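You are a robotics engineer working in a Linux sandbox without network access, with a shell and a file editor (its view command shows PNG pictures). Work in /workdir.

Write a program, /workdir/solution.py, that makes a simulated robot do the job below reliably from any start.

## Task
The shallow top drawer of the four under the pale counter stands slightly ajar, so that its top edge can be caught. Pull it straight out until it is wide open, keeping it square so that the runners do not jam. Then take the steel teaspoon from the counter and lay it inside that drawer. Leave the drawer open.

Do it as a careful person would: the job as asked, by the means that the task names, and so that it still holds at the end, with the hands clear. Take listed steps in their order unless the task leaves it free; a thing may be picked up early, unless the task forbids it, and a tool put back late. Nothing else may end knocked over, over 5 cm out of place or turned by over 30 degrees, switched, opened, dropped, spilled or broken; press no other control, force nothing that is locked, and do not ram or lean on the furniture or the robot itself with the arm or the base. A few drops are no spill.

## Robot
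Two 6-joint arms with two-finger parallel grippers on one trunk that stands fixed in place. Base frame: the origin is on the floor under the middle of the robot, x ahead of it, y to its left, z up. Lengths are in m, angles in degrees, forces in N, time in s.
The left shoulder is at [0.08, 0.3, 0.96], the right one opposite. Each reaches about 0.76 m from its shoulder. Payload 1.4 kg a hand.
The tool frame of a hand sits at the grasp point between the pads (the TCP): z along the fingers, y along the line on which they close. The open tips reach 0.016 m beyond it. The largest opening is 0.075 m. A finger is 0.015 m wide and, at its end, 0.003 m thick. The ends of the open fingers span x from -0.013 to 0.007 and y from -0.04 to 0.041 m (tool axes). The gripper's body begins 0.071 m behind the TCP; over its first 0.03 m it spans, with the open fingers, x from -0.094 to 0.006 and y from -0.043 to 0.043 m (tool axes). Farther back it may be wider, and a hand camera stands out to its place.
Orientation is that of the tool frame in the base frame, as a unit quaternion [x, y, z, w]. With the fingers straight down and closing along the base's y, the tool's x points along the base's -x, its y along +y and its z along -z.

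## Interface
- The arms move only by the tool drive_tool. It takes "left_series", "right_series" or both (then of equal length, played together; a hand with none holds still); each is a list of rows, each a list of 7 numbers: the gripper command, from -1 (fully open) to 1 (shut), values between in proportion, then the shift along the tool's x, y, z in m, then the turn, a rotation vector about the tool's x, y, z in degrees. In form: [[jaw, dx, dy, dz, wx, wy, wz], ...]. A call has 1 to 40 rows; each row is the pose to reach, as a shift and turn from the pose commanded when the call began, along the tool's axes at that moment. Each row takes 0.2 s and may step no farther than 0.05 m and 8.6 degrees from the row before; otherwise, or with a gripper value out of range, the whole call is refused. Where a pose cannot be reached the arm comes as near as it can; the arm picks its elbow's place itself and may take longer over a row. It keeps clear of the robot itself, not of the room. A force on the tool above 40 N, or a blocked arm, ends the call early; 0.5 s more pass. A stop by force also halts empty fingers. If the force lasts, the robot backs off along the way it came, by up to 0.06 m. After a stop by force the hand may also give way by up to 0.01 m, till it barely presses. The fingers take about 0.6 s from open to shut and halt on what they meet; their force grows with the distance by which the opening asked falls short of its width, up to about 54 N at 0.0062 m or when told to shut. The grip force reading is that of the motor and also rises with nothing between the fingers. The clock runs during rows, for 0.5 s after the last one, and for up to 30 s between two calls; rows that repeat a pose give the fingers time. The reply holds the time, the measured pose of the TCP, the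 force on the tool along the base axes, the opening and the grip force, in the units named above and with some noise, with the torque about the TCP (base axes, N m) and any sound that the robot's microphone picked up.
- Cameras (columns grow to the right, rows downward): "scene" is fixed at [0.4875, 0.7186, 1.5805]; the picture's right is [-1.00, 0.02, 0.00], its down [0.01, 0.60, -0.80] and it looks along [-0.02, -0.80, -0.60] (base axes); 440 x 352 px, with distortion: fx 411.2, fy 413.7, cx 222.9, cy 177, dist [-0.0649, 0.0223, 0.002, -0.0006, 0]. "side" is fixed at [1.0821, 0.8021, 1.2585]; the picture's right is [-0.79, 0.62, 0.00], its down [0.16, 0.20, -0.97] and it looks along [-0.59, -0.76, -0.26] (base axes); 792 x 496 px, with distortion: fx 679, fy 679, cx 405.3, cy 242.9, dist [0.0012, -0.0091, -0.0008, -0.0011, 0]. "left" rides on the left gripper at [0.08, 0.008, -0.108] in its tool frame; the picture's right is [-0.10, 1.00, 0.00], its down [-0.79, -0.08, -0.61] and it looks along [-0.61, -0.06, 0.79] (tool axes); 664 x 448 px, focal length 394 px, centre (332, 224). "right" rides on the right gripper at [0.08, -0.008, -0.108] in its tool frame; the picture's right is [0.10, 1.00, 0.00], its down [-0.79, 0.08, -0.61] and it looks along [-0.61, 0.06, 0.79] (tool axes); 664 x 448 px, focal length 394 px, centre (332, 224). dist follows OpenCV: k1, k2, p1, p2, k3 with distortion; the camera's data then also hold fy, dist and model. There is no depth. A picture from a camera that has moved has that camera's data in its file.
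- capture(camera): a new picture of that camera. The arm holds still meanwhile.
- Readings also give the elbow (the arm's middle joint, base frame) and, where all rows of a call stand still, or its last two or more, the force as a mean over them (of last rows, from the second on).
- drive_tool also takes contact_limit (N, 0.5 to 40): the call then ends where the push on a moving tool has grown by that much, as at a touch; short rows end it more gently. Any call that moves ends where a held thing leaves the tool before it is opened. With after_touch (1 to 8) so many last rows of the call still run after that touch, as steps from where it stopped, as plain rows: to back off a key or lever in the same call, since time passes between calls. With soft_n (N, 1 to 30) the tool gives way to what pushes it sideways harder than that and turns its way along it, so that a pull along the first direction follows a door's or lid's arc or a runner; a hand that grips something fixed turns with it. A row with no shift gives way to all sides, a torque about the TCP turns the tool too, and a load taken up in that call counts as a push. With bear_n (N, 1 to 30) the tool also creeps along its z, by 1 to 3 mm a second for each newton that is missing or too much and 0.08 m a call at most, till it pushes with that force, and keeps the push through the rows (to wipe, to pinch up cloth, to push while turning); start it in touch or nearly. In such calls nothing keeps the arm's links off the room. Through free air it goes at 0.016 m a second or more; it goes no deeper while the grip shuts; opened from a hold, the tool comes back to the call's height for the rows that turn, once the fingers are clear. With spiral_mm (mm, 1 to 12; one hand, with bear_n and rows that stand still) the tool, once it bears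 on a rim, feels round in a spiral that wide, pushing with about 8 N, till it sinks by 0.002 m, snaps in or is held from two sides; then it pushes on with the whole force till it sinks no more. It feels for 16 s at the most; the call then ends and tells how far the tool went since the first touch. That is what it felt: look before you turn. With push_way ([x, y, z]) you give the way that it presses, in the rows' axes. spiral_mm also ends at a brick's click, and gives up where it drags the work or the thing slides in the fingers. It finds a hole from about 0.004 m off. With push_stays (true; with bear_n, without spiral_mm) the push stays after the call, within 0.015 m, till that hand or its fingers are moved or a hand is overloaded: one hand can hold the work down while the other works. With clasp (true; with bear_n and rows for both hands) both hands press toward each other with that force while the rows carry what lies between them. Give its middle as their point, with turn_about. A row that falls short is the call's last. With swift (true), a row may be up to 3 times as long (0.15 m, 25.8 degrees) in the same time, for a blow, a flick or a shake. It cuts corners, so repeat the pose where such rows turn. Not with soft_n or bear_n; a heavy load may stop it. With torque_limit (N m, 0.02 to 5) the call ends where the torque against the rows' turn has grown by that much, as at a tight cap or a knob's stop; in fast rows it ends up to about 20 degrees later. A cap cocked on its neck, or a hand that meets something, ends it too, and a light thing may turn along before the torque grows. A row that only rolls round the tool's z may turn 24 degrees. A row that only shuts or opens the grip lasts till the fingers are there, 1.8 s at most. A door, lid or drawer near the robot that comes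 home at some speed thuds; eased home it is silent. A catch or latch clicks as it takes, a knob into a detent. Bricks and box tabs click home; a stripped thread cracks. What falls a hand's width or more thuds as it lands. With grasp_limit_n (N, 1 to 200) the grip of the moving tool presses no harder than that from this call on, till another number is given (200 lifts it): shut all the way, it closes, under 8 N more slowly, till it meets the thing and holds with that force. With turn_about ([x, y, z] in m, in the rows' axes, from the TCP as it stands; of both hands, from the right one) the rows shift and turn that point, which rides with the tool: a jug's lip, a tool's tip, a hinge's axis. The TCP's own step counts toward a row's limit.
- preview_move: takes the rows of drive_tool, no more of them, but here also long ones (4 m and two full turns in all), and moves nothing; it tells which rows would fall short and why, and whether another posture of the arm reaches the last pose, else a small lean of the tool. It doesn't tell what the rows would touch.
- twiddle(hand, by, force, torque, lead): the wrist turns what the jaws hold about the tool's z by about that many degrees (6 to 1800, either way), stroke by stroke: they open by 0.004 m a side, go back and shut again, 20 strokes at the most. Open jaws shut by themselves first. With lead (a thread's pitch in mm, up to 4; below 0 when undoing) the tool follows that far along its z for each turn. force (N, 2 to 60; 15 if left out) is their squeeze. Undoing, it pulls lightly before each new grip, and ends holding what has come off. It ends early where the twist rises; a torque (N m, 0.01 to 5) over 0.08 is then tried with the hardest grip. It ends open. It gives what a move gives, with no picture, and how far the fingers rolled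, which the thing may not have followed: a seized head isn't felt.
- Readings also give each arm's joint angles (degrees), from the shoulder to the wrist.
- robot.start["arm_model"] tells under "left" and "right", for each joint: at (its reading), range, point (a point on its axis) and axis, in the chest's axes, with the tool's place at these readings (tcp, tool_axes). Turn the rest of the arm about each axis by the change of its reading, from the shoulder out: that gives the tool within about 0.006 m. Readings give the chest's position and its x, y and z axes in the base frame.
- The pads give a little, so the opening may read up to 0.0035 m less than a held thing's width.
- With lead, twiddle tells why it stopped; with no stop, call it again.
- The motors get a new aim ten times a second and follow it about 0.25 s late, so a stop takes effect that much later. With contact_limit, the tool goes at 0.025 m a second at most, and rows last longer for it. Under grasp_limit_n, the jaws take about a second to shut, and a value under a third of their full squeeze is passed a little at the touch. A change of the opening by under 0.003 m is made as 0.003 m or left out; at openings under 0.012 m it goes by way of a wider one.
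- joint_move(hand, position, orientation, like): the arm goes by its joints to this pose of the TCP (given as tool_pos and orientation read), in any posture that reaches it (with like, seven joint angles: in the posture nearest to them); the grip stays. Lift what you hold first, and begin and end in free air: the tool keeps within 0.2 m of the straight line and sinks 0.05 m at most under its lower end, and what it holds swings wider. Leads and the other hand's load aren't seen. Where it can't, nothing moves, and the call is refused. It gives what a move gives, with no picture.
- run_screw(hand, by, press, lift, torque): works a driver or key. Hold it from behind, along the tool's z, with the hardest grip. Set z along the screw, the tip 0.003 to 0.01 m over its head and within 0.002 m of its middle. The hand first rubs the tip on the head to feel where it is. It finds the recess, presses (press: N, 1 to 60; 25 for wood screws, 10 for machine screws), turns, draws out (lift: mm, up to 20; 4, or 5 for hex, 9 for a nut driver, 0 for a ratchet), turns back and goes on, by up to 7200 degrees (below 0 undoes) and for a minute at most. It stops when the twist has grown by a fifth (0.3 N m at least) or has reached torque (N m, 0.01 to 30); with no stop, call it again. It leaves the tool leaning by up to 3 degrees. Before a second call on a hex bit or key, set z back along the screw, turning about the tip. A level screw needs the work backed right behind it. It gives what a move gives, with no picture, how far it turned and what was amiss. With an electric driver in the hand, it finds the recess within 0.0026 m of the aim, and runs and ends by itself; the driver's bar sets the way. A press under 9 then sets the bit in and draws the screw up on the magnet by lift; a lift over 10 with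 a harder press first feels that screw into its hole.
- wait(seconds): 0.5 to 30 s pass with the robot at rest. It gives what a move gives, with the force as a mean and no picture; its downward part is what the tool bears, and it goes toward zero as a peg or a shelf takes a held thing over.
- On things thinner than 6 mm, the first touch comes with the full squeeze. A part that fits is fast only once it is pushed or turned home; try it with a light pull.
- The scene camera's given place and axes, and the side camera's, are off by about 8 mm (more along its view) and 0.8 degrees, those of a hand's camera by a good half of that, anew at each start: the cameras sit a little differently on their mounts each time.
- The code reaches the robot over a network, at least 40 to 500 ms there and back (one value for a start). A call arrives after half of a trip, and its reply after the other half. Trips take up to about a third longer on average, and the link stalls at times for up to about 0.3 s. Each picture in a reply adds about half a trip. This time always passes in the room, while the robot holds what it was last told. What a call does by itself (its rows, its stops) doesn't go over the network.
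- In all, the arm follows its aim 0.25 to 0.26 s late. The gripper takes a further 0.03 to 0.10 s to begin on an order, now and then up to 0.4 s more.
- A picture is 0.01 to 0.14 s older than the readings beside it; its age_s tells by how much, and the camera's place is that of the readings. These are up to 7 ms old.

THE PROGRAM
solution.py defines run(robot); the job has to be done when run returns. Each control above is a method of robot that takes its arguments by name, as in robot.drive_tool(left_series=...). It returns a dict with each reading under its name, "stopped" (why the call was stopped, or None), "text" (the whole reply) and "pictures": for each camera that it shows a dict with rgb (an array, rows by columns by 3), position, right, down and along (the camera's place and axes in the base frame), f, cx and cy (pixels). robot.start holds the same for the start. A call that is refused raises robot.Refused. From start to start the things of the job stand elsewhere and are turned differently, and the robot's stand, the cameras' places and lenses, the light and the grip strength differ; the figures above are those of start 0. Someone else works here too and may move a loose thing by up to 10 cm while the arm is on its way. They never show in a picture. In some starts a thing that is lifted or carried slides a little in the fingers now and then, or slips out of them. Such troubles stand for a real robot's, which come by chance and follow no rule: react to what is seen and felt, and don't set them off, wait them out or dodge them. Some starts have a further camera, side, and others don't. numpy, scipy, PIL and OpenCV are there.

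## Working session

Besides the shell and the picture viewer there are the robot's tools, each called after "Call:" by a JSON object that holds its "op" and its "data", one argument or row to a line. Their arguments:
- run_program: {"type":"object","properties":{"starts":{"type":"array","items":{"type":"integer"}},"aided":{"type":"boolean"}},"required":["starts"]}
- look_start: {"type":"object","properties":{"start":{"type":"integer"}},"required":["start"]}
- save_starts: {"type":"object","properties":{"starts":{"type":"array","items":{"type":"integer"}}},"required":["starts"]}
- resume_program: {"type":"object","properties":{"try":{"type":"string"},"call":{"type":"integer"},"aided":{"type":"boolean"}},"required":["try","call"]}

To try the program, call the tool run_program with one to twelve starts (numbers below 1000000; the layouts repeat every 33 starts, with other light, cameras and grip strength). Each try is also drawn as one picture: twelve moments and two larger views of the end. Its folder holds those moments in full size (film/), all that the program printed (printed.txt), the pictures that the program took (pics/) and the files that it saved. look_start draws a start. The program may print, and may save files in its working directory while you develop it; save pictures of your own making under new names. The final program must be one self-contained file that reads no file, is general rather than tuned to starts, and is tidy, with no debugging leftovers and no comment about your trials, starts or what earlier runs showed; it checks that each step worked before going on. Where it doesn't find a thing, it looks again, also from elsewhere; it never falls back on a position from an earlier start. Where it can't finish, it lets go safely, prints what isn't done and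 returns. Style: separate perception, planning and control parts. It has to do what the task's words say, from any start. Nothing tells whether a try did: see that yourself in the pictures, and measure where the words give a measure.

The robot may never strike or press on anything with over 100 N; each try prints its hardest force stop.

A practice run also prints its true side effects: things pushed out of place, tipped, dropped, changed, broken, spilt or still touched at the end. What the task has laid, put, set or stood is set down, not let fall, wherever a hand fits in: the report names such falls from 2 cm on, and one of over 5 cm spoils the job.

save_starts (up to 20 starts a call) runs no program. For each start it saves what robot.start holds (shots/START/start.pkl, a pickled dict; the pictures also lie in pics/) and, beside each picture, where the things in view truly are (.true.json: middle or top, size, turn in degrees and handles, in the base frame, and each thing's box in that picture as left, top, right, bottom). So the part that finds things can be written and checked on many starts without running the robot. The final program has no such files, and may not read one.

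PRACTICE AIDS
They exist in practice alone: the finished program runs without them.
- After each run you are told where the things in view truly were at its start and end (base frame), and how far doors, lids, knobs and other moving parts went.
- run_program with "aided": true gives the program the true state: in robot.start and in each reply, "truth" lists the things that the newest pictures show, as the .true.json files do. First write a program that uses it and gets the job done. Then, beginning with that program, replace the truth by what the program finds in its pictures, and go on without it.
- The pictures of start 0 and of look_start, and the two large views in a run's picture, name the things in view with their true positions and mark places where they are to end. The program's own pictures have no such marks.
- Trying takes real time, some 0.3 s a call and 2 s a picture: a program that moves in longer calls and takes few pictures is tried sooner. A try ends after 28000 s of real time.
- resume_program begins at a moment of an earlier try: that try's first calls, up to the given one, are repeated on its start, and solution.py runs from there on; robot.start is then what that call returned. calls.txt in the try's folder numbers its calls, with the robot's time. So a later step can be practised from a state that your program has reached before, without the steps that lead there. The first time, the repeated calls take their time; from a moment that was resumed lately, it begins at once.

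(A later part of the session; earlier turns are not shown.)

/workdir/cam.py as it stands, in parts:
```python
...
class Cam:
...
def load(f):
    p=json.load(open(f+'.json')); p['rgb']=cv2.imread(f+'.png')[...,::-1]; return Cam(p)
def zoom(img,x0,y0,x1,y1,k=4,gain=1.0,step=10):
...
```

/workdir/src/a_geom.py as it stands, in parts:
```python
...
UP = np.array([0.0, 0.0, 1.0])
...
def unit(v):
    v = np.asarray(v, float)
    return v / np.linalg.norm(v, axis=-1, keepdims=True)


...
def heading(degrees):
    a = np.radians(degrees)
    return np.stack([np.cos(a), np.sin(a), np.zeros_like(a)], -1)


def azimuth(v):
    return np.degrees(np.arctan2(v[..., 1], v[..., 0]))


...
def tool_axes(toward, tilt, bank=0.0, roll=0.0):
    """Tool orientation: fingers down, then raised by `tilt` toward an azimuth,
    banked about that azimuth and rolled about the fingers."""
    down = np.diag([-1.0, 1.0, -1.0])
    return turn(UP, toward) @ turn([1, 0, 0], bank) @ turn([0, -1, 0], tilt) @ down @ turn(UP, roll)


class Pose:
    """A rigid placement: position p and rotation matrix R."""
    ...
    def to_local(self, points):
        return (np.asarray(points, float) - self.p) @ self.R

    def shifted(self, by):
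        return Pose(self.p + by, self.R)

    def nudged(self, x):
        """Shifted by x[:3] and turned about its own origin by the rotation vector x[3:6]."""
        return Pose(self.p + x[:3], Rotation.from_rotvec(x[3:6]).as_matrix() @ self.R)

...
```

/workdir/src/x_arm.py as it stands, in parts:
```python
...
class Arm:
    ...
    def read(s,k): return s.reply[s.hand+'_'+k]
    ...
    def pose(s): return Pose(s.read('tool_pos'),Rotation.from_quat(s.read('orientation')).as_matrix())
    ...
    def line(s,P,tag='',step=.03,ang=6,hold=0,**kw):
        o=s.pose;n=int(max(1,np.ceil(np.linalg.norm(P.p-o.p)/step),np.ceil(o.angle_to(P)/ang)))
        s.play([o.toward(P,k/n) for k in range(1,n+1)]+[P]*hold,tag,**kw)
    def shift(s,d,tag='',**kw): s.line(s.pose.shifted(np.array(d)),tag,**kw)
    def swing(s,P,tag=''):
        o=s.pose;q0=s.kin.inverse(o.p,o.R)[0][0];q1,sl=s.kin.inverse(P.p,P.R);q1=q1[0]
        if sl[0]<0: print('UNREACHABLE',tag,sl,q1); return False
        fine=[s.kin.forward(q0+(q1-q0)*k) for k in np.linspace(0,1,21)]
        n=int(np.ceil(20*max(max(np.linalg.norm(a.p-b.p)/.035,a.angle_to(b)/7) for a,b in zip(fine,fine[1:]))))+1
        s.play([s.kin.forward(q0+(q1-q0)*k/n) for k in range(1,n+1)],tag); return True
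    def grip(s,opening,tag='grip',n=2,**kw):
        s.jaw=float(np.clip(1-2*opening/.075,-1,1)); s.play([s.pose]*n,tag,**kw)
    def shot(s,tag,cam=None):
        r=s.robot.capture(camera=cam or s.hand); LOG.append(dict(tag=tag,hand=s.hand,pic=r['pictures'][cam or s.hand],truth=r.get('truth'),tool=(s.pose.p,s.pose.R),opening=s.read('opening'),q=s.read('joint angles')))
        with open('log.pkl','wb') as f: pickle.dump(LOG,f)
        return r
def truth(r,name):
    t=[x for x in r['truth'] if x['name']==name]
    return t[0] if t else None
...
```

View /workdir/v/a.png

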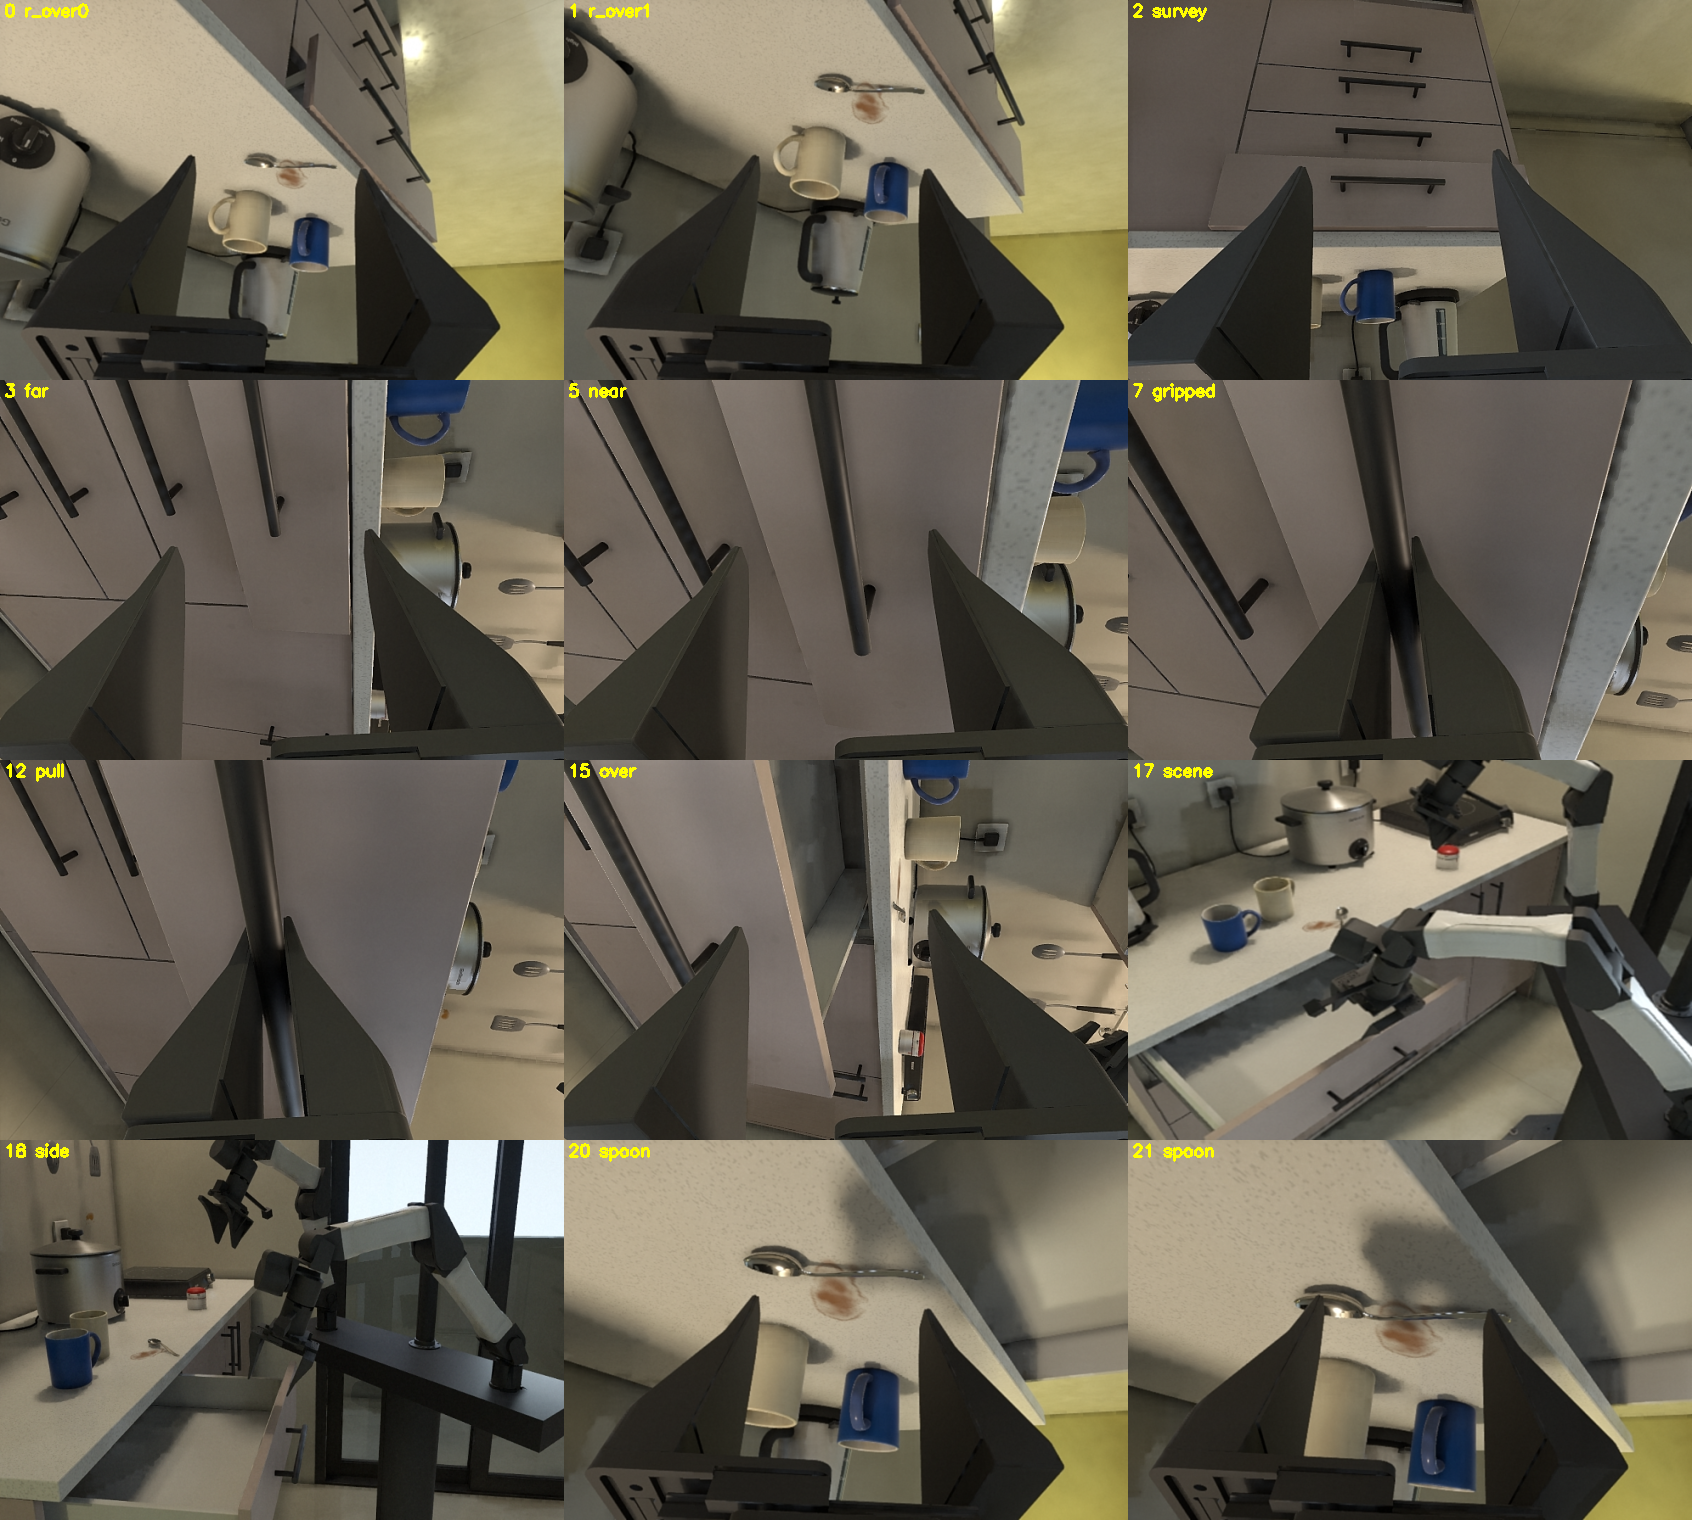

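```bash
cd /workdir; python3 - <<'E'
from cam import *; from mont import *
import pickle
L=pickle.load(open('runs/004_start0/log.pkl','rb'))
cv2.imwrite('v/a.png',zoom(L[2]['pic']['rgb'],80,0,500,310,3,1.6))
cv2.imwrite('v/b.png',zoom(L[19]['pic']['rgb'],0,0,664,448,2,1.2,20))
cv2.imwrite('v/c.png',np.vstack([zoom(L[20]['pic']['rgb'],190,100,450,200,5),zoom(L[21]['pic']['rgb'],180,150,440,250,5),zoom(L[1]['pic']['rgb'],230,60,490,160,5)]))
E
```

```text
(no output)
```

View /workdir/v/a.png

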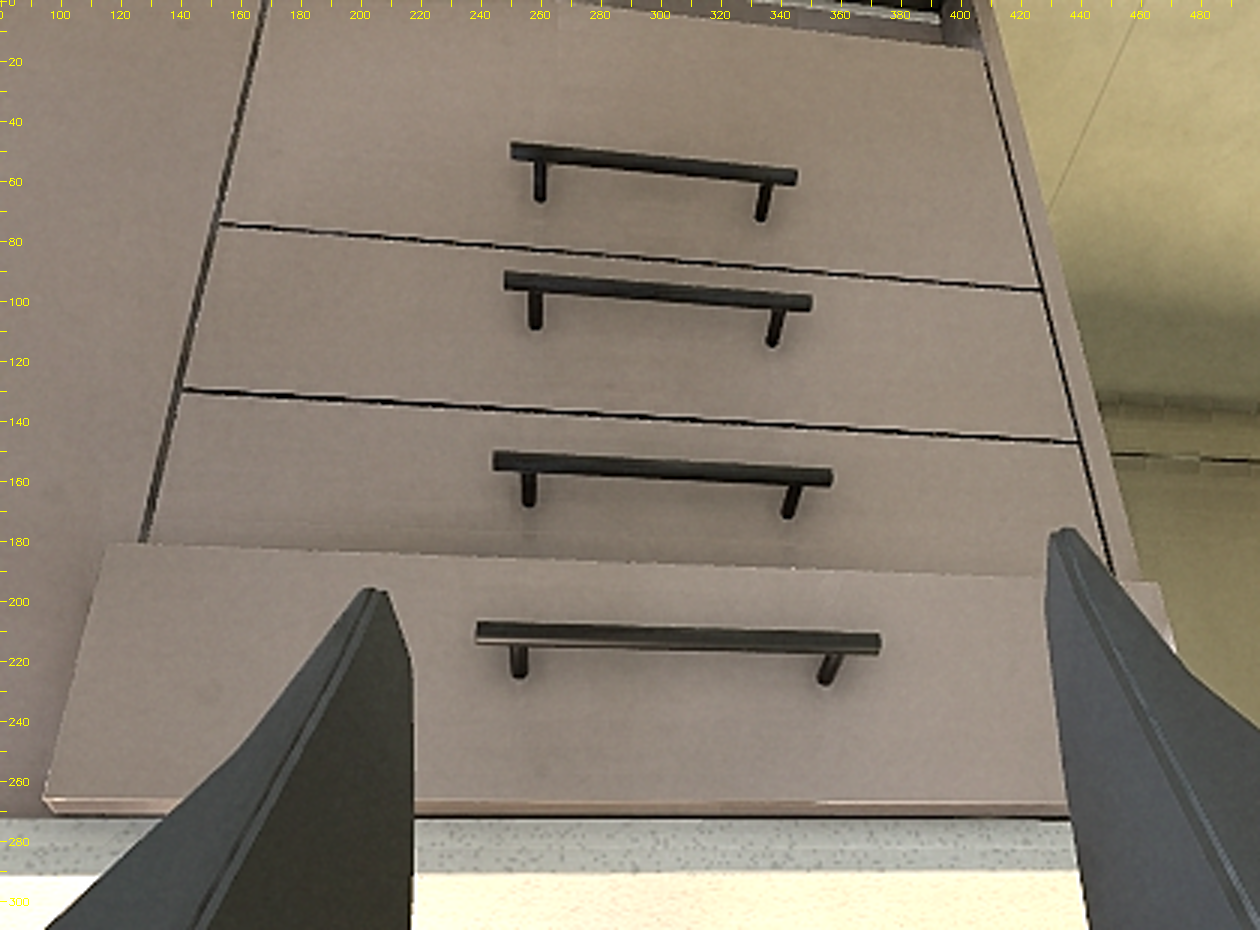

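View /workdir/v/b.png

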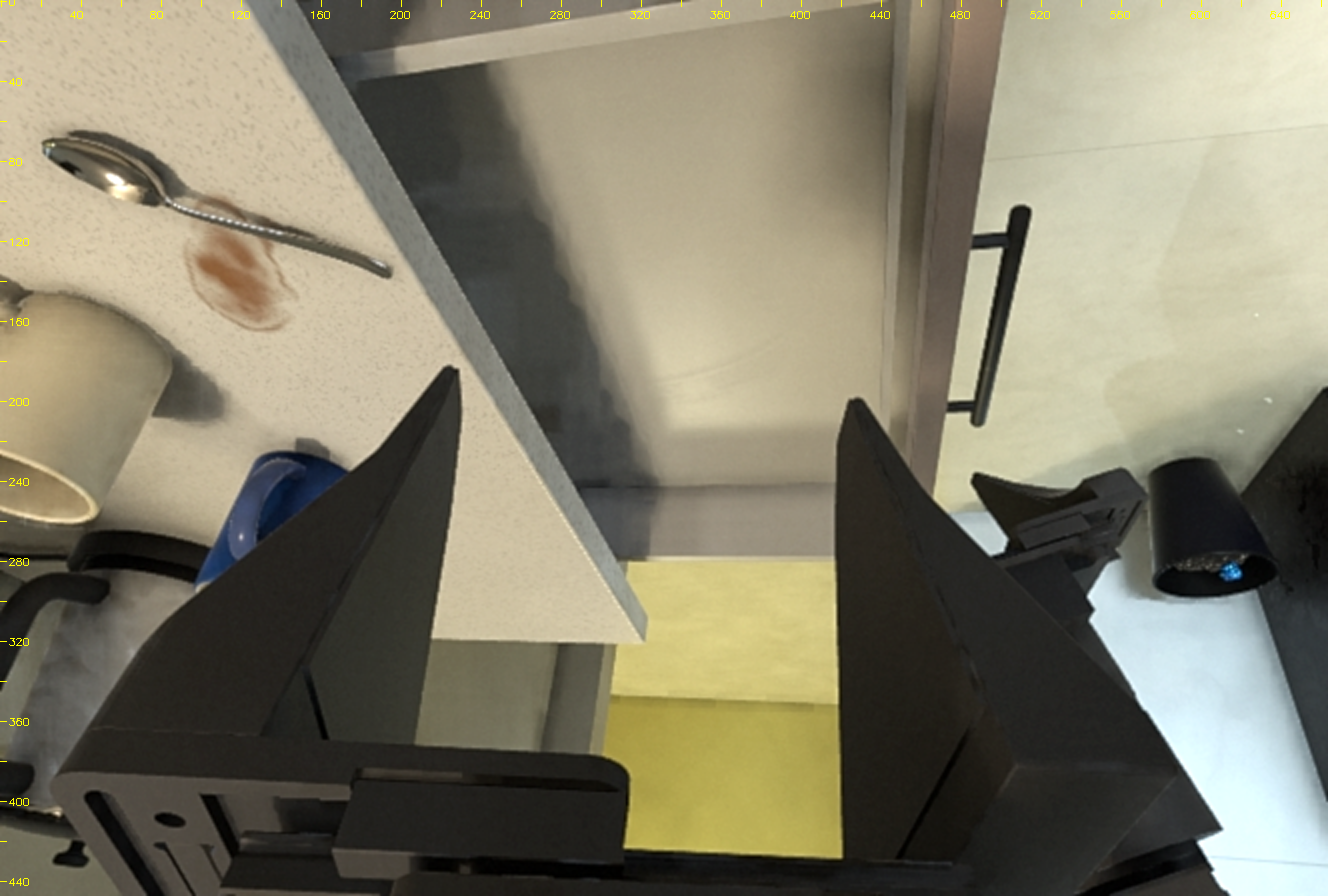

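View /workdir/v/c.png

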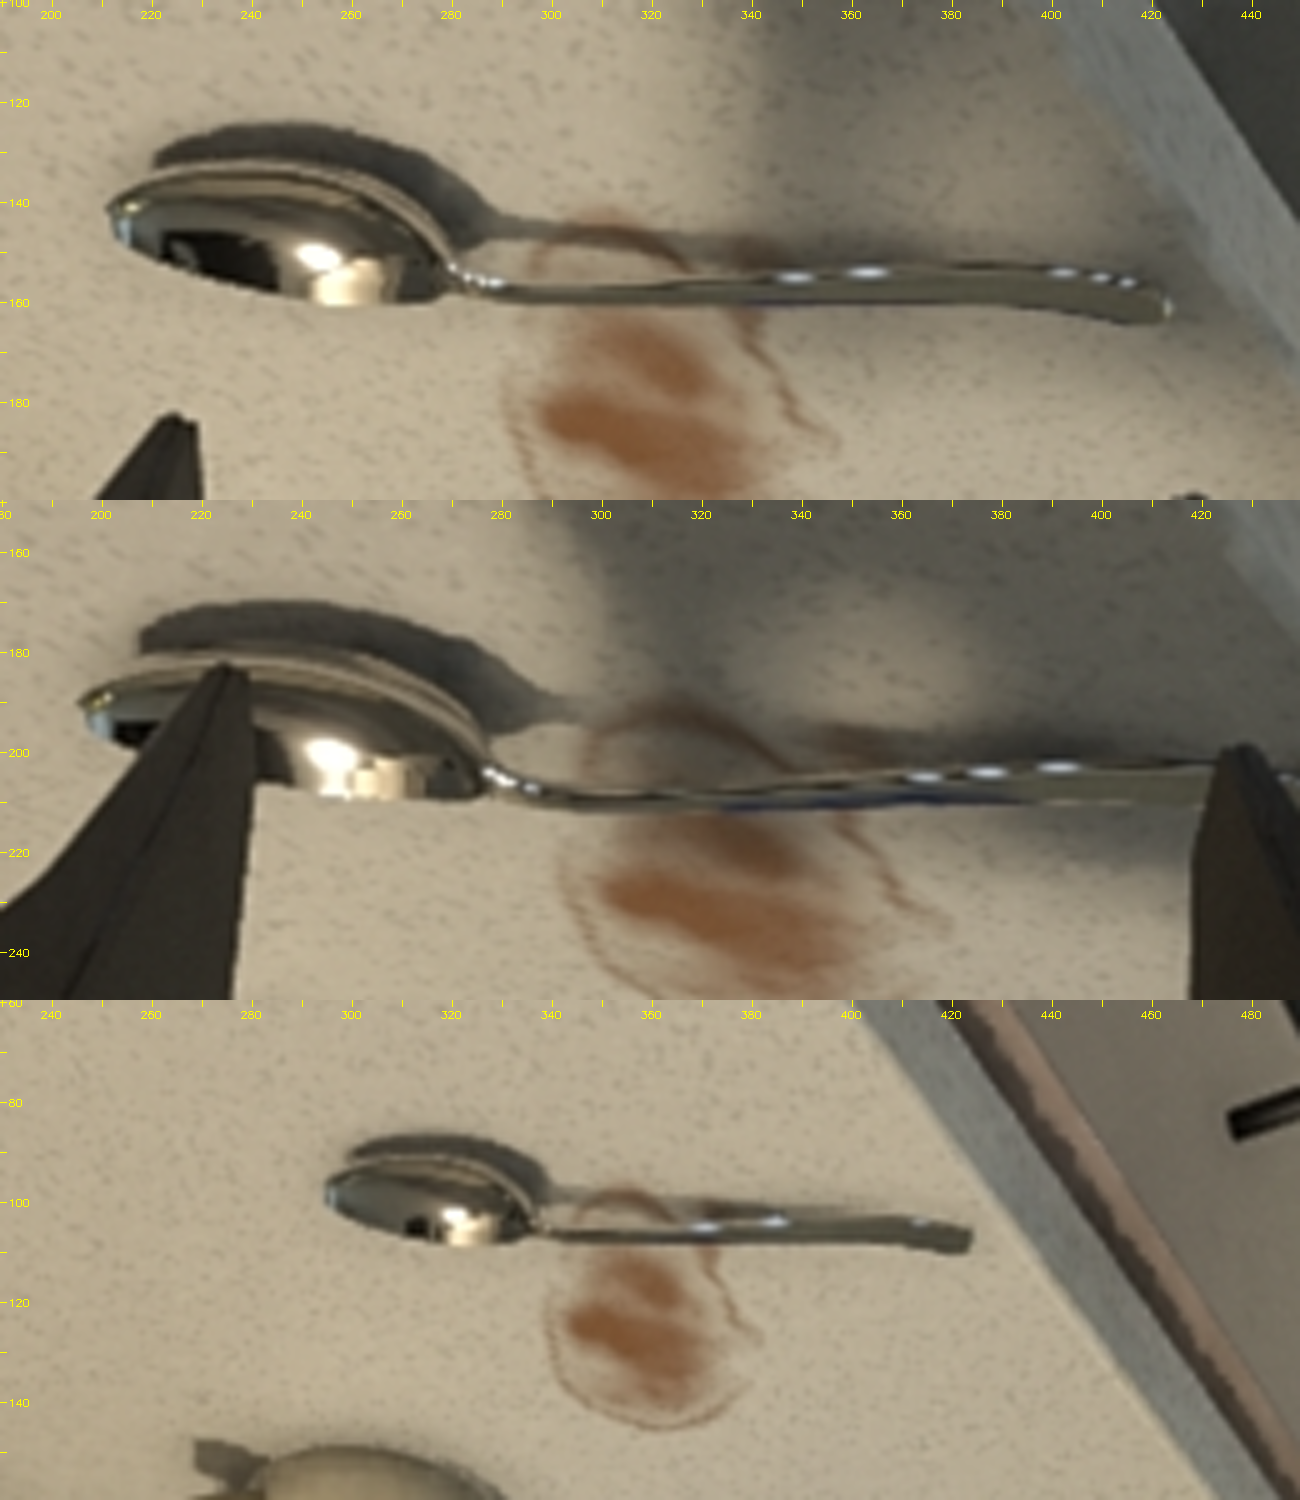

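```bash
cd /workdir; cat > ba.py <<'E'
exec(open('src/a_geom.py').read())
from cam import *
import pickle
np.set_printoptions(precision=4,suppress=True,linewidth=170)
L=pickle.load(open('runs/004_start0/log.pkl','rb'))
U=heading(135.);V=heading(45.);H=np.array([.713,-.023,.805])
names=dict(half=.11,post=.085,so=.04,z2=.65,z3=.5,z4=.35,g23=.57,g34=.42,zb=.12,w=.29,tb=.72,tt=.876,th=.018,slab=-.055,sl=.88,end=.32,wall=.247,wt=.84,du=0)
def z3(x0,y0,k): return lambda X,Y:(x0+X/k-.5,y0+Y/k-.5)
def obs(P):
    O=[];a=z3(80,0,3)
    zs=[.805,P['z2'],P['z3'],P['z4']];us=[0,-.05,-.05,-.05]
    def bars(ci,a,ends,feet):
        for b in range(4):
            for sg,e,f in zip((-1,1),ends[b],feet[b]):
                O.append((ci,'p',(us[b],sg*P['half'],zs[b]),a(*e)));O.append((ci,'p',(us[b]-P['so'],sg*P['post'],zs[b]),a(*f)))
    f=-.05-P['so']
    bars(0,a,[[(476,632),(881,644)],[(493,460),(832,477)],[(504,279),(812,303)],[(511,149),(797,177)]],[[(519,673),(825,680)],[(529,502),(788,513)],[(535,325),(772,342)],[(540,198),(761,217)]])
    w=P['w']
    for pt,px in [((f,-w-.002,P['g34']),(217,224)),((f,w+.002,P['g34']),(1042,290)),((f,-w-.002,P['g23']),(180,389)),((f,w+.002,P['g23']),(1080,442)),((f,w+.002,P['zb']),(984,50)),((f+.05,-w,P['tb']),(106,543)),((f+.05,w,P['tb']),(1159,582)),((f+.05,-w,P['tt']),(44,797)),((f+.05-P['th'],-w,P['tt']),(55,813))]: O.append((0,'p',pt,a(*px)))
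    for px in [(0,819),(1070,821)]: O.append((0,'v',(P['slab'],0,P['sl']),a(*px)))
    for px in [(0,875),(1080,869)]: O.append((0,'v',(P['slab'],0,.91),a(*px)))
    a=z3(110,60,3)
    bars(1,a,[[(445,700),(950,719)],[(482,519),(872,538)],[(505,342),(836,361)],[(519,227),(815,246)]],[[(498,757),(878,769)],[(521,570),(819,584)],[(537,391),(793,406)],[(547,274),(777,289)]])
    for pt,px in [((f,-w-.002,P['g34']),(217,301)),((f,w+.002,P['g34']),(1085,355)),((f,-w-.002,P['g23']),(152,456)),((f,w+.002,P['g23']),(1147,507)),((f,w+.002,P['zb']),(995,145)),((f,-w-.002,P['zb']),(303,93))]: O.append((1,'p',pt,a(*px)))
    for pt,pxs in [((f+.05,0,P['tt']),[(320,916),(1025,931)]),((f+.05-P['th'],0,P['tt']),[(320,939),(1028,954)]),((P['slab'],0,P['sl']),[(320,943),(1028,958)]),((P['slab'],0,.91),[(315,1018),(1040,1030)])]:
        for px in pxs: O.append((1,'v',pt,a(*px)))
    a=z3(0,0,2);o=.2465
    for pt,px in [((o,-P['half'],.805),(1021,210)),((o,P['half'],.805),(978,422)),((P['slab'],P['end'],.91),(645,642)),((P['slab'],P['end'],P['sl']),(647,618))]: O.append((2,'p',pt,a(*px)))
    O+=[(2,'v',(P['slab'],0,.91),a(250,0)),(2,'v',(P['slab'],0,P['sl']),a(300,0)),(2,'u',(0,P['end'],.91),a(435,638)),(2,'u',(0,P['wall'],P['wt']),a(620,557)),(2,'u',(0,P['wall'],P['wt']),a(835,556)),(2,'u',(0,P['wall'],.768),a(580,488)),(2,'u',(0,P['wall'],.768),a(835,483)),(2,'u',(0,-P['wall'],P['wt']),a(352,82)),(2,'u',(0,-P['wall'],P['wt']),a(890,0)),
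       (2,'v',(o-P['so'],0,P['tt']),a(1004,0)),(2,'v',(o-P['so'],0,P['tt']),a(935,490))]
    a=lambda X,Y:(X-1328,Y)
    for pt,px in [((0,-P['half'],.805),(1523,135)),((0,P['half'],.805),(1755,108)),((f+.05,-w,P['tb']),(1330,94)),((f+.05,w,P['tb']),(1929,22)),((f+.05,w,P['tt']),(1944,167)),((P['slab'],P['end'],.91),(1961,197)),((P['slab'],P['end'],P['sl']),(1959,170))]: O.append((3,'p',pt,a(*px)))
    O+=[(3,'v',(P['slab'],0,.91),a(1330,279)),(3,'v',(P['slab'],0,P['sl']),a(1330,251))]
    return O
cams=[Cam(L[2]['pic']),load('runs/003_start0/pics/017_left'),Cam(L[19]['pic']),load('runs/003_start0/pics/020_left')]
W=lambda p:np.array([H[0],H[1],0])+p[0]*U+p[1]*V+p[2]*UP
def res(x):
    P=dict(zip(names,x));r=[]
    C=[Pose(c.c,c.M.T).nudged(x[len(names)+6*i:]) for i,c in enumerate(cams)]
    def pr(ci,p):
        q=C[ci].to_local(p); return q[:2]/q[2]*394+[332,224]
    for ci,kind,pt,px in obs(P):
        if kind=='p': r+=list(pr(ci,W(pt))-px)
        else:
            d=V if kind=='v' else U
            a,b=pr(ci,W(pt)),pr(ci,W(pt)+d*.05);n=unit(b-a);r.append(n[0]*(px[1]-a[1])-n[1]*(px[0]-a[0]))
    r+=list(x[len(names):]/np.tile([.01]*3+[.05]*3,len(cams))*.5)+[P['du']]
    return np.array(r)
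s=least_squares(res,np.r_[list(names.values()),np.zeros(6*len(cams))],loss='soft_l1')
sd=np.sqrt(np.diag(np.linalg.inv(s.jac.T@s.jac)))*.5
print({k:(round(float(v),4),round(float(e),4)) for k,v,e in zip(names,s.x,sd)});print(np.abs(s.fun).mean(),np.abs(s.fun).max())
for e in s.x[len(names):].reshape(-1,6): print(e[:3],np.degrees(e[3:]))
E
python3 ba.py
```

```text
{'half': (0.1018, 0.0005), 'post': (0.0813, 0.0004), 'so': (0.0388, 0.0004), 'z2': (0.6577, 0.0008), 'z3': (0.5094, 0.0016), 'z4': (0.3828, 0.0024), 'g23': (0.5838, 0.0013), 'g34': (0.4363, 0.0021), 'zb': (0.1438, 0.0041), 'w': (0.2923, 0.0013), 'tb': (0.7341, 0.0007), 'tt': (0.8768, 0.0004), 'th': (0.0184, 0.0011), 'slab': (-0.0497, 0.0015), 'sl': (0.8824, 0.0003), 'end': (0.3147, 0.0022), 'wall': (0.2483, 0.0013), 'wt': (0.8466, 0.0009), 'du': (0.0, 0.5)}
0.2860211157344348 1.2137679275951427
[ 0.0062  0.0069 -0.0023] [ 1.4065 -0.0761 -1.4578]
[ 0.0034  0.0072 -0.0049] [ 0.9529 -0.1438 -1.6855]
[-0.0025 -0.0073  0.0115] [-6.0568  3.1724  2.9794]
[ 0.0074  0.0012 -0.    ] [ 2.0156 -0.3454 -0.8142]
```

```bash
cd /workdir; cat > e3.py <<'E'
def run(robot):
    L=Arm(robot,'left');R=Arm(robot,'right')
    h=np.array(truth(robot.start,'top tea counter drawer')['handles'][0]); sp=truth(robot.start,'teaspoon')
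    R.shift([0,0,.09]); 
    R.swing(Pose([.33,-.25,1.12],tool_axes(0,25))); R.shot('r0')
    for o in (.04,0,.075): R.grip(o); R.shot('r_grip')
    for p,t in (([.35,-.05,1.05],(5,25)),([.42,.0,1.0],(-10,25)),([.40,.0,1.0],(0,25,0,-50)),([.40,.0,1.0],(0,25,0,50)),([.5,0,.96],(0,25,15,0)),([.45,0,.96],(0,45)),([.35,-.05,1.05],(5,25))):
        if p[1]==-.05 and R.pose.p[1]<-.2: L.swing(Pose([.3,.4,1.0],tool_axes(10,10)))
        R.swing(Pose(p,tool_axes(*t))); R.shot('r_stack')
    R.swing(Pose([.33,-.3,1.12],tool_axes(0,30)))
    L.swing(Pose([.38,.24,1.05],tool_axes(-30,28))); L.shot('survey')
    for o in (.04,0,.075): L.grip(o); L.shot('l_grip')
    G=Pose(h-U*.004,tool_axes(-45,78,0,90))
    L.swing(G.shifted(-G.R[:,2]*.16),'far'); L.shot('far')
    L.line(G.shifted(-G.R[:,2]*.10),'mid'); L.shot('mid')
    L.line(G.shifted(-G.R[:,2]*.05),'near'); L.shot('near')
    L.line(G,'at',step=.015); L.shot('at')
    L.grip(0)
    L.shift(U*.25,'pull',step=.015,soft_n=6); r=L.shot('pull'); print(truth(r,'top tea counter drawer'))
    L.grip(.075); L.shift(-L.pose.R[:,2]*.04,'back')
    h=np.array(truth(L.shot('back'),'top tea counter drawer')['handles'][0])
    L.shift(UP*.13)
    T=Pose(h-U*.049+UP*.05,tool_axes(-45,20,0,90))
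    L.swing(T.shifted(UP*.07)); L.shot('above')
    L.line(T,'down',step=.015); L.shot('down'); L.grip(0); L.shot('edge')
    L.shift(U*.14,'pull',step=.015,soft_n=6); print(truth(L.shot('pull2'),'top tea counter drawer'))
    for k in range(3):
        L.shift(U*.02,'stop',step=.005,contact_limit=10); print(truth(L.reply,'top tea counter drawer'))
        if L.reply['stopped']: break
    L.grip(.075); L.shift(UP*.08); L.shot('up')
    L.swing(Pose([.25,.45,1.1],tool_axes(20,20)))
    L.shot('scene','scene');L.shot('side','side')
    for p,t in (([.33,-.3,1.15],(0,30)),([.36,-.2,1.15],(10,30)),([.33,-.36,1.15],(-15,25))):
        R.swing(Pose(p,tool_axes(*t))); R.shot('r_over')
    c=np.array(sp['centre']);az=azimuth(c-R.kin.base)
    for t,z,back in ((25,.14,.14),(25,.09,.09),(30,.05,.06),(35,.03,.05)):
        if R.swing(Pose(c+UP*z-heading(az)*back,tool_axes(az,t))): R.shot('spoon')
E
cat src/a_geom.py src/x_arm.py e3.py > solution.py
```

```text
(no output)
```

Call:
{"op": "run_program", "data": {
  "starts": [12,31,5],
  "aided": true
}}

```text
start 12: the program ran to its end; ended at 75 s after 74 calls; force stops 0; side effects: none; picture: runs/005_start12/film.png
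truly, at the start (base frame, m): top tea counter drawer middle [0.78, -0.161, 0.787], slid to 0.05 (shut 0.0, open 0.475); teaspoon middle [0.536, -0.263, 0.917], turned 40.0 degrees; kitchen timer middle [0.255, -0.566, 0.927], turned -135.0 degrees; dial middle [0.255, -0.566, 0.958], turned to 0.0 degrees (shut 0.0, open 355.0); electric cooking pot heat dial middle [0.49, -0.575, 0.962], turned to 210.0 degrees (shut 210.0, open 0.0); left tea counter cupboard door middle [0.314, -0.418, 0.515], turned to 0.0 degrees (shut 0.0, open 94.0); mug middle [0.685, -0.359, 0.957], turned -115.0 degrees
truly, at the end (base frame, m): top tea counter drawer middle [0.553, 0.067, 0.787], slid to 0.372 (shut 0.0, open 0.475); teaspoon middle [0.607, -0.319, 0.917], turned 43.0 degrees; top tea counter drawer inside top [0.6, 0.02, 0.768], turned -135.0 degrees; mug middle [0.685, -0.359, 0.957], turned -115.0 degrees; mug middle [0.755, -0.218, 0.957], turned -155.0 degrees; electric cooking pot heat dial middle [0.49, -0.575, 0.962], turned to 210.0 degrees (shut 210.0, open 0.0); kitchen timer middle [0.255, -0.566, 0.927], turned -135.0 degrees; dial middle [0.255, -0.566, 0.958], turned to 0.0 degrees (shut 0.0, open 355.0); electric cooking pot middle [0.582, -0.667, 1.005], turned -135.0 degrees; electric cooking pot lid middle [0.582, -0.667, 1.125], turned -135.0 degrees; second tea counter drawer middle [0.816, -0.196, 0.641], slid to 0.0 (shut 0.0, open 0.475)
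truly, parts that move: top tea counter drawer slides from 0 (shut) to 475 (open) mm: 50 at the start, 50 to 372 on the way, 372 at the end; dial turns from 0 (shut) to 355 (open) degrees: 0 at the start, 0 to 0 on the way, 0 at the end; electric cooking pot heat dial turns from 210 (shut) to 0 (open) degrees: 210 at the start, 210 to 210 on the way, 210 at the end; left tea counter cupboard door turns from 0 (shut) to 94 (open) degrees: 0 at the start, 0 to 0 on the way, 0 at the end; second tea counter drawer slides from 0 (shut) to 475 (open) mm: 0 at the start, 0 to 0 on the way, 0 at the end; kettle switch turns from 0 (shut) to 14 (open) degrees: 0 at the start, 0 to 0 on the way, 0 at the end; third tea counter drawer slides from 0 (shut) to 475 (open) mm: 0 at the start, 0 to 0 on the way, 0 at the end
.2, -2.6] op 0.0749 0.0 None 
l down t 56.4 at [0.5448 0.0783 0.8592] err [ 3.2 -0.1  4.2] [ 0.3 -0.2 -0.2] F [4.0, -1.0, 1.3] op 0.0749 0.1 None 
l grip t 58.0 at [0.5357 0.0884 0.8542] err [-9.1 10.1 -5. ] [1.3 2.4 5.6] F [0.3, -2.9, 2.5] op 0.0274 58.0 None 
l pull t 60.8 at [0.4533 0.1695 0.8555] err [ 16.6 -17.9   1.3] [4.8 6.3 1.7] F [3.6, -10.1, 6.1] op 0.0223 58.2 None 
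{'name': 'top tea counter drawer', 'centre': [0.6, 0.02, 0.787], 'handles': [[0.427, 0.193, 0.805]], 'moves': 'slides', 'axis': [-0.71, 0.71, 0.0], 'now': 0.3056, 'shut_open': [0.0, 0.475]}
l stop t 62.5 at [0.4368 0.1852 0.8554] err [-2.4  1.6 -0.1] [ 0.2  0.9 -0.1] F [2.0, -8.8, 7.9] op 0.0218 57.7 None 
{'name': 'top tea counter drawer', 'centre': [0.583, 0.036, 0.787], 'handles': [[0.41, 0.209, 0.805]], 'moves': 'slides', 'axis': [-0.71, 0.71, 0.0], 'now': 0.3286, 'shut_open': [0.0, 0.475]}
l stop t 64.2 at [0.4218 0.1993 0.855 ] err [-0.9 -0.  -0.4] [ 0.1  0.2 -0. ] F [1.2, -9.1, 7.7] op 0.0218 58.1 None 
{'name': 'top tea counter drawer', 'centre': [0.569, 0.051, 0.787], 'handles': [[0.396, 0.224, 0.805]], 'moves': 'slides', 'axis': [-0.71, 0.71, 0.0], 'now': 0.3494, 'shut_open': [0.0, 0.475]}
l stop t 65.8 at [0.4055 0.2145 0.8552] err [-2.2  1.1  0.2] [ 0.2  0.6 -0. ] F [0.6, -11.6, 5.3] op 0.0214 58.1 None 
{'name': 'top tea counter drawer', 'centre': [0.553, 0.067, 0.787], 'handles': [[0.38, 0.24, 0.805]], 'moves': 'slides', 'axis': [-0.71, 0.71, 0.0], 'now': 0.372, 'shut_open': [0.0, 0.475]}
l grip t 67.2 at [0.412  0.2273 0.8503] err [ 6.5 12.8 -4.9] [ 0.9 -1.3  0.9] F [-0.7, -0.7, 2.3] op 0.0745 0.0 None 
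l  t 68.3 at [0.4114 0.2275 0.9208] err [-0.6  0.2 -9.5] [ 0.2  0.9 -0.1] F [-0.3, -0.2, -2.6] op 0.0745 0.1 None 
UNREACHABLE  [-1.7055] [-39.5311  -8.4595  83.8207  85.7055  83.4346 -18.4365]
UNREACHABLE  [-0.8855] [-0.0344 -6.3868 71.5057 84.8855 89.984  -0.027 ]
UNREACHABLE  [-1.0053] [19.8232  3.7223 61.642  85.0053 94.894   8.5311]
UNREACHABLE  [-7.2782] [-12.2692   0.3235  63.4277  91.2782  91.1547   2.4781]
r  t 70.8 at [ 0.3937 -0.2738  1.0613] err [-2.7  0.   4.3] [ 0.4 -0.4 -0.1] F [-5.6, -0.4, -4.9] op 0.0747 0.0 None 
r  t 72.3 at [ 0.4463 -0.2693  1.0079] err [0.  0.7 0.9] [ 0.1 -0.2  0. ] F [-1.0, -0.4, -0.4] op 0.0747 0.0 None 
r  t 73.8 at [ 0.4771 -0.2669  0.9692] err [0.9 0.7 2.2] [-0.1  0.1  0.2] F [3.7, -0.3, 3.0] op 0.0747 0.0 None 
r  t 75.0 at [ 0.4856 -0.267   0.9372] err [-0.5 -0.1 -9.8] [-0.3  1.2  0.1] F [9.0, -0.6, 1.6] op 0.0747 0.0 None

start 31: the program ran to its end; ended at 76 s after 74 calls; force stops 0; side effects: none; picture: runs/005_start31/film.png
truly, at the start (base frame, m): top tea counter drawer middle [0.922, -0.161, 0.787], slid to 0.05 (shut 0.0, open 0.475); teaspoon middle [0.651, -0.211, 0.917], turned -146.0 degrees; kitchen timer middle [0.396, -0.566, 0.927], turned -135.0 degrees; dial middle [0.396, -0.566, 0.958], turned to 0.0 degrees (shut 0.0, open 355.0); electric cooking pot heat dial middle [0.631, -0.575, 0.962], turned to 210.0 degrees (shut 210.0, open 0.0); left tea counter cupboard door middle [0.455, -0.418, 0.515], turned to 0.0 degrees (shut 0.0, open 94.0); mug middle [0.82, -0.283, 0.957], turned -115.0 degrees
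truly, at the end (base frame, m): top tea counter drawer middle [0.724, 0.037, 0.787], slid to 0.3305 (shut 0.0, open 0.475); teaspoon middle [0.622, -0.3, 0.917], turned -145.0 degrees; top tea counter drawer inside top [0.77, -0.01, 0.768], turned -135.0 degrees; mug middle [0.82, -0.283, 0.957], turned -115.0 degrees; mug middle [0.891, -0.141, 0.957], turned -155.0 degrees; electric cooking pot heat dial middle [0.631, -0.575, 0.962], turned to 210.0 degrees (shut 210.0, open 0.0); dial middle [0.396, -0.566, 0.958], turned to 0.0 degrees (shut 0.0, open 355.0); kitchen timer middle [0.396, -0.566, 0.927], turned -135.0 degrees
truly, parts that move: top tea counter drawer slides from 0 (shut) to 475 (open) mm: 50 at the start, 50 to 330.5 on the way, 330.5 at the end; dial turns from 0 (shut) to 355 (open) degrees: 0 at the start, 0 to 0 on the way, 0 at the end; electric cooking pot heat dial turns from 210 (shut) to 0 (open) degrees: 210 at the start, 210 to 210 on the way, 210 at the end; left tea counter cupboard door turns from 0 (shut) to 94 (open) degrees: 0 at the start, 0 to 0 on the way, 0 at the end; second tea counter drawer slides from 0 (shut) to 475 (open) mm: 0 at the start, 0 to 0 on the way, 0 at the end; kettle switch turns from 0 (shut) to 14 (open) degrees: 0 at the start, 0 to 0 on the way, 0 at the end; third tea counter drawer slides from 0 (shut) to 475 (open) mm: 0 at the start, 0 to 0 on the way, 0 at the end
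its end (1 is at the shoulder); short by 0.012 m and 0.0 degrees)'}
{'name': 'top tea counter drawer', 'centre': [0.741, 0.02, 0.787], 'handles': [[0.568, 0.193, 0.805]], 'moves': 'slides', 'axis': [-0.71, 0.71, 0.0], 'now': 0.3053, 'shut_open': [0.0, 0.475]}
l stop t 62.2 at [0.6001 0.1641 0.8606] err [ 10.9 -11.2  -0.2] [ 0.  -0.1  0.2] F [10.8, -3.0, 2.3] op 0.0279 59.4 None {'left hand out of reach, approached as far as the arm can': 'row 2 (row 2: joint 6 at its end (1 is at the shoulder); short by 0.007 m and 1.0 degrees)'}
{'name': 'top tea counter drawer', 'centre': [0.738, 0.023, 0.787], 'handles': [[0.565, 0.196, 0.805]], 'moves': 'slides', 'axis': [-0.71, 0.71, 0.0], 'now': 0.3096, 'shut_open': [0.0, 0.475]}
l stop t 63.6 at [0.5857 0.1778 0.8607] err [-0.3 -0.4  0.1] [ 0.5 -0.5  0.7] F [13.0, -1.5, 3.2] op 0.0279 58.9 None 
{'name': 'top tea counter drawer', 'centre': [0.724, 0.037, 0.787], 'handles': [[0.551, 0.21, 0.805]], 'moves': 'slides', 'axis': [-0.71, 0.71, 0.0], 'now': 0.3299, 'shut_open': [0.0, 0.475]}
l stop t 64.4 at [0.5856 0.1776 0.8604] err [ 14.  -14.3  -0.3] [ 0.1  0.2 -0.1] F [9.1, -2.0, 2.5] op 0.0279 59.0 None {'left hand out of reach, approached as far as the arm can': 'row 1 (row 1: joint 6 at its end (1 is at the shoulder); short by 0.006 m and 1.0 degrees)'}
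{'name': 'top tea counter drawer', 'centre': [0.724, 0.037, 0.787], 'handles': [[0.551, 0.21, 0.805]], 'moves': 'slides', 'axis': [-0.71, 0.71, 0.0], 'now': 0.3299, 'shut_open': [0.0, 0.475]}
l grip t 66.7 at [0.5855 0.1788 0.8608] err [-0.1  1.2  0.4] [ 0.4  0.  -0.1] F [0.4, 0.1, 0.5] op 0.075 0.1 None 
l  t 68.0 at [0.5826 0.1777 0.9279] err [ -2.9  -1.1 -12.9] [-1.   1.6  0.2] F [4.2, -1.4, -1.4] op 0.075 0.1 None 
UNREACHABLE  [-1.7216] [-39.5533  -8.3505  83.688   85.7216  83.4284 -18.4546]
UNREACHABLE  [-0.9111] [ 0.0489 -6.307  71.3982 84.9111 90.0247  0.0395]
UNREACHABLE  [-1.0544] [19.8693  3.8351 61.4814 85.0544 94.9162  8.5655]
UNREACHABLE  [-7.3175] [-12.1792   0.3967  63.3148  91.3175  91.1919   2.5541]
r  t 71.2 at [ 0.5055 -0.2332  1.0587] err [-7.1 -1.3  1.7] [0.4 0.2 0.1] F [-11.5, -1.0, -7.6] op 0.075 0.1 None 
r  t 72.8 at [ 0.5605 -0.2252  1.0045] err [-1.5 -0.8 -2.5] [0.  0.7 0. ] F [-8.3, -0.7, -3.7] op 0.075 0.1 None 
r  t 74.2 at [ 0.5953 -0.22    0.9576] err [ 3.6 -0.  -9.4] [-0.2  0.8 -0.1] F [9.5, 1.3, 2.2] op 0.075 0.1 None 
r  t 75.5 at [ 0.6014 -0.2184  0.9492] err [-0.2  0.1  2.2] [-0.  -0.1 -0.1] F [-0.4, 0.0, 0.1] op 0.075 0.0 None

start 5: the program ran to its end; ended at 81 s after 70 calls; force stops 0; side effects: none; picture: runs/005_start5/film.png
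truly, at the start (base frame, m): top tea counter drawer middle [0.851, -0.161, 0.787], slid to 0.05 (shut 0.0, open 0.475); teaspoon middle [0.647, -0.118, 0.917], turned 50.0 degrees; kitchen timer middle [0.325, -0.566, 0.927], turned -135.0 degrees; dial middle [0.325, -0.566, 0.958], turned to 0.0 degrees (shut 0.0, open 355.0); electric cooking pot heat dial middle [0.561, -0.575, 0.962], turned to 210.0 degrees (shut 210.0, open 0.0); left tea counter cupboard door middle [0.385, -0.418, 0.515], turned to 0.0 degrees (shut 0.0, open 94.0)
truly, at the end (base frame, m): top tea counter drawer middle [0.632, 0.058, 0.787], slid to 0.36 (shut 0.0, open 0.475); teaspoon middle [0.727, -0.065, 0.917], turned 50.0 degrees; top tea counter drawer inside top [0.679, 0.011, 0.768], turned -135.0 degrees; mug middle [0.791, -0.241, 0.957], turned -115.0 degrees; mug middle [0.862, -0.099, 0.957], turned -155.0 degrees; kettle switch middle [0.994, -0.17, 0.948], turned to 0.0 degrees (shut 0.0, open 14.0); second tea counter drawer middle [0.886, -0.196, 0.641], slid to 0.0 (shut 0.0, open 0.475); electric cooking pot heat dial middle [0.561, -0.575, 0.962], turned to 210.0 degrees (shut 210.0, open 0.0)
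truly, parts that move: top tea counter drawer slides from 0 (shut) to 475 (open) mm: 50 at the start, 49.9 to 360 on the way, 360 at the end; dial turns from 0 (shut) to 355 (open) degrees: 0 at the start, 0 to 0 on the way, 0 at the end; electric cooking pot heat dial turns from 210 (shut) to 0 (open) degrees: 210 at the start, 210 to 210 on the way, 210 at the end; left tea counter cupboard door turns from 0 (shut) to 94 (open) degrees: 0 at the start, 0 to 0 on the way, 0 at the end; second tea counter drawer slides from 0 (shut) to 475 (open) mm: 0 at the start, 0 to 0 on the way, 0 at the end; kettle switch turns from 0 (shut) to 14 (open) degrees: 0 at the start, 0 to 0 on the way, 0 at the end; third tea counter drawer slides from 0 (shut) to 475 (open) mm: 0 at the start, 0 to 0 on the way, 0 at the end
0.7 None {'left hand out of reach, approached as far as the arm can': 'row 1 (row 1: joint 6 at its end (1 is at the shoulder); short by 0.007 m and 0.0 degrees)'}
{'name': 'top tea counter drawer', 'centre': [0.652, 0.038, 0.787], 'handles': [[0.479, 0.211, 0.805]], 'moves': 'slides', 'axis': [-0.71, 0.71, 0.0], 'now': 0.3316, 'shut_open': [0.0, 0.475]}
l stop t 69.5 at [0.5059 0.1856 0.8598] err [ 3.8 -4.2  0.2] [ 0.3 -0.2  0.2] F [9.8, -3.3, -0.7] op 0.0324 51.0 None {'left hand out of reach, approached as far as the arm can': 'row 4 (row 4: joint 6 at its end (1 is at the shoulder); short by 0.006 m and 1.0 degrees)'}
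{'name': 'top tea counter drawer', 'centre': [0.642, 0.048, 0.787], 'handles': [[0.469, 0.221, 0.805]], 'moves': 'slides', 'axis': [-0.71, 0.71, 0.0], 'now': 0.3462, 'shut_open': [0.0, 0.475]}
l stop t 71.2 at [0.4957 0.1954 0.8599] err [ 3.9 -4.3  0.1] [ 0.6 -0.2  0.2] F [9.1, -1.7, -0.3] op 0.0324 51.1 None {'left hand out of reach, approached as far as the arm can': 'row 5 (row 5: joint 6 at its end (1 is at the shoulder); short by 0.006 m and 1.0 degrees)'}
{'name': 'top tea counter drawer', 'centre': [0.632, 0.058, 0.787], 'handles': [[0.459, 0.231, 0.805]], 'moves': 'slides', 'axis': [-0.71, 0.71, 0.0], 'now': 0.36, 'shut_open': [0.0, 0.475]}
l grip t 72.8 at [0.4961 0.1938 0.8597] err [ 0.4 -1.6 -0.2] [ 0.2 -0.2 -0.2] F [1.8, -0.4, 0.1] op 0.0751 0.0 None {'left hand out of reach, approached as far as the arm can': 'row 1 (row 1: joint 6 at its end (1 is at the shoulder); short by 0.0 m and 5.0 degrees)'}
l  t 73.7 at [0.4961 0.1938 0.8597] err [  0.   0. -80.] [0. 0. 0.] F [2.1, 0.4, 0.0] op 0.0751 0.2 None {'left hand out of reach, approached as far as the arm can': 'row 1 (row 1: joint 6 at its end (1 is at the shoulder); short by 0.031 m and 0.0 degrees)'}
UNREACHABLE  [-1.7563] [-39.5427  -8.3714  83.6851  85.7563  83.4279 -18.4499]
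UNREACHABLE  [-0.9324] [ 0.0165 -6.3079 71.3758 84.9324 90.0049  0.0208]
UNREACHABLE  [-1.0749] [19.8473  3.8253 61.4664 85.0749 94.9021  8.5554]
UNREACHABLE  [-7.338] [-12.2143   0.3997  63.2884  91.338   91.1736   2.5315]
UNREACHABLE  [-3.8872] [17.2332 46.1678 20.9452 87.8872 89.9948  0.0023]
UNREACHABLE  [-11.5032] [17.2337 57.3781 13.7663 83.8559 89.9949  0.0027]
r  t 78.8 at [ 0.5844 -0.136   0.9704] err [-5.3 -0.2  3.4] [ 0.3  0.1 -0.4] F [-10.1, -3.4, -3.8] op 0.0749 0.0 None 
r  t 80.2 at [ 0.5979 -0.1319  0.9434] err [-1.3  0.9 -3.6] [-0.4  0.8 -0.1] F [0.5, 0.5, 2.5] op 0.0747 0.1 None
```

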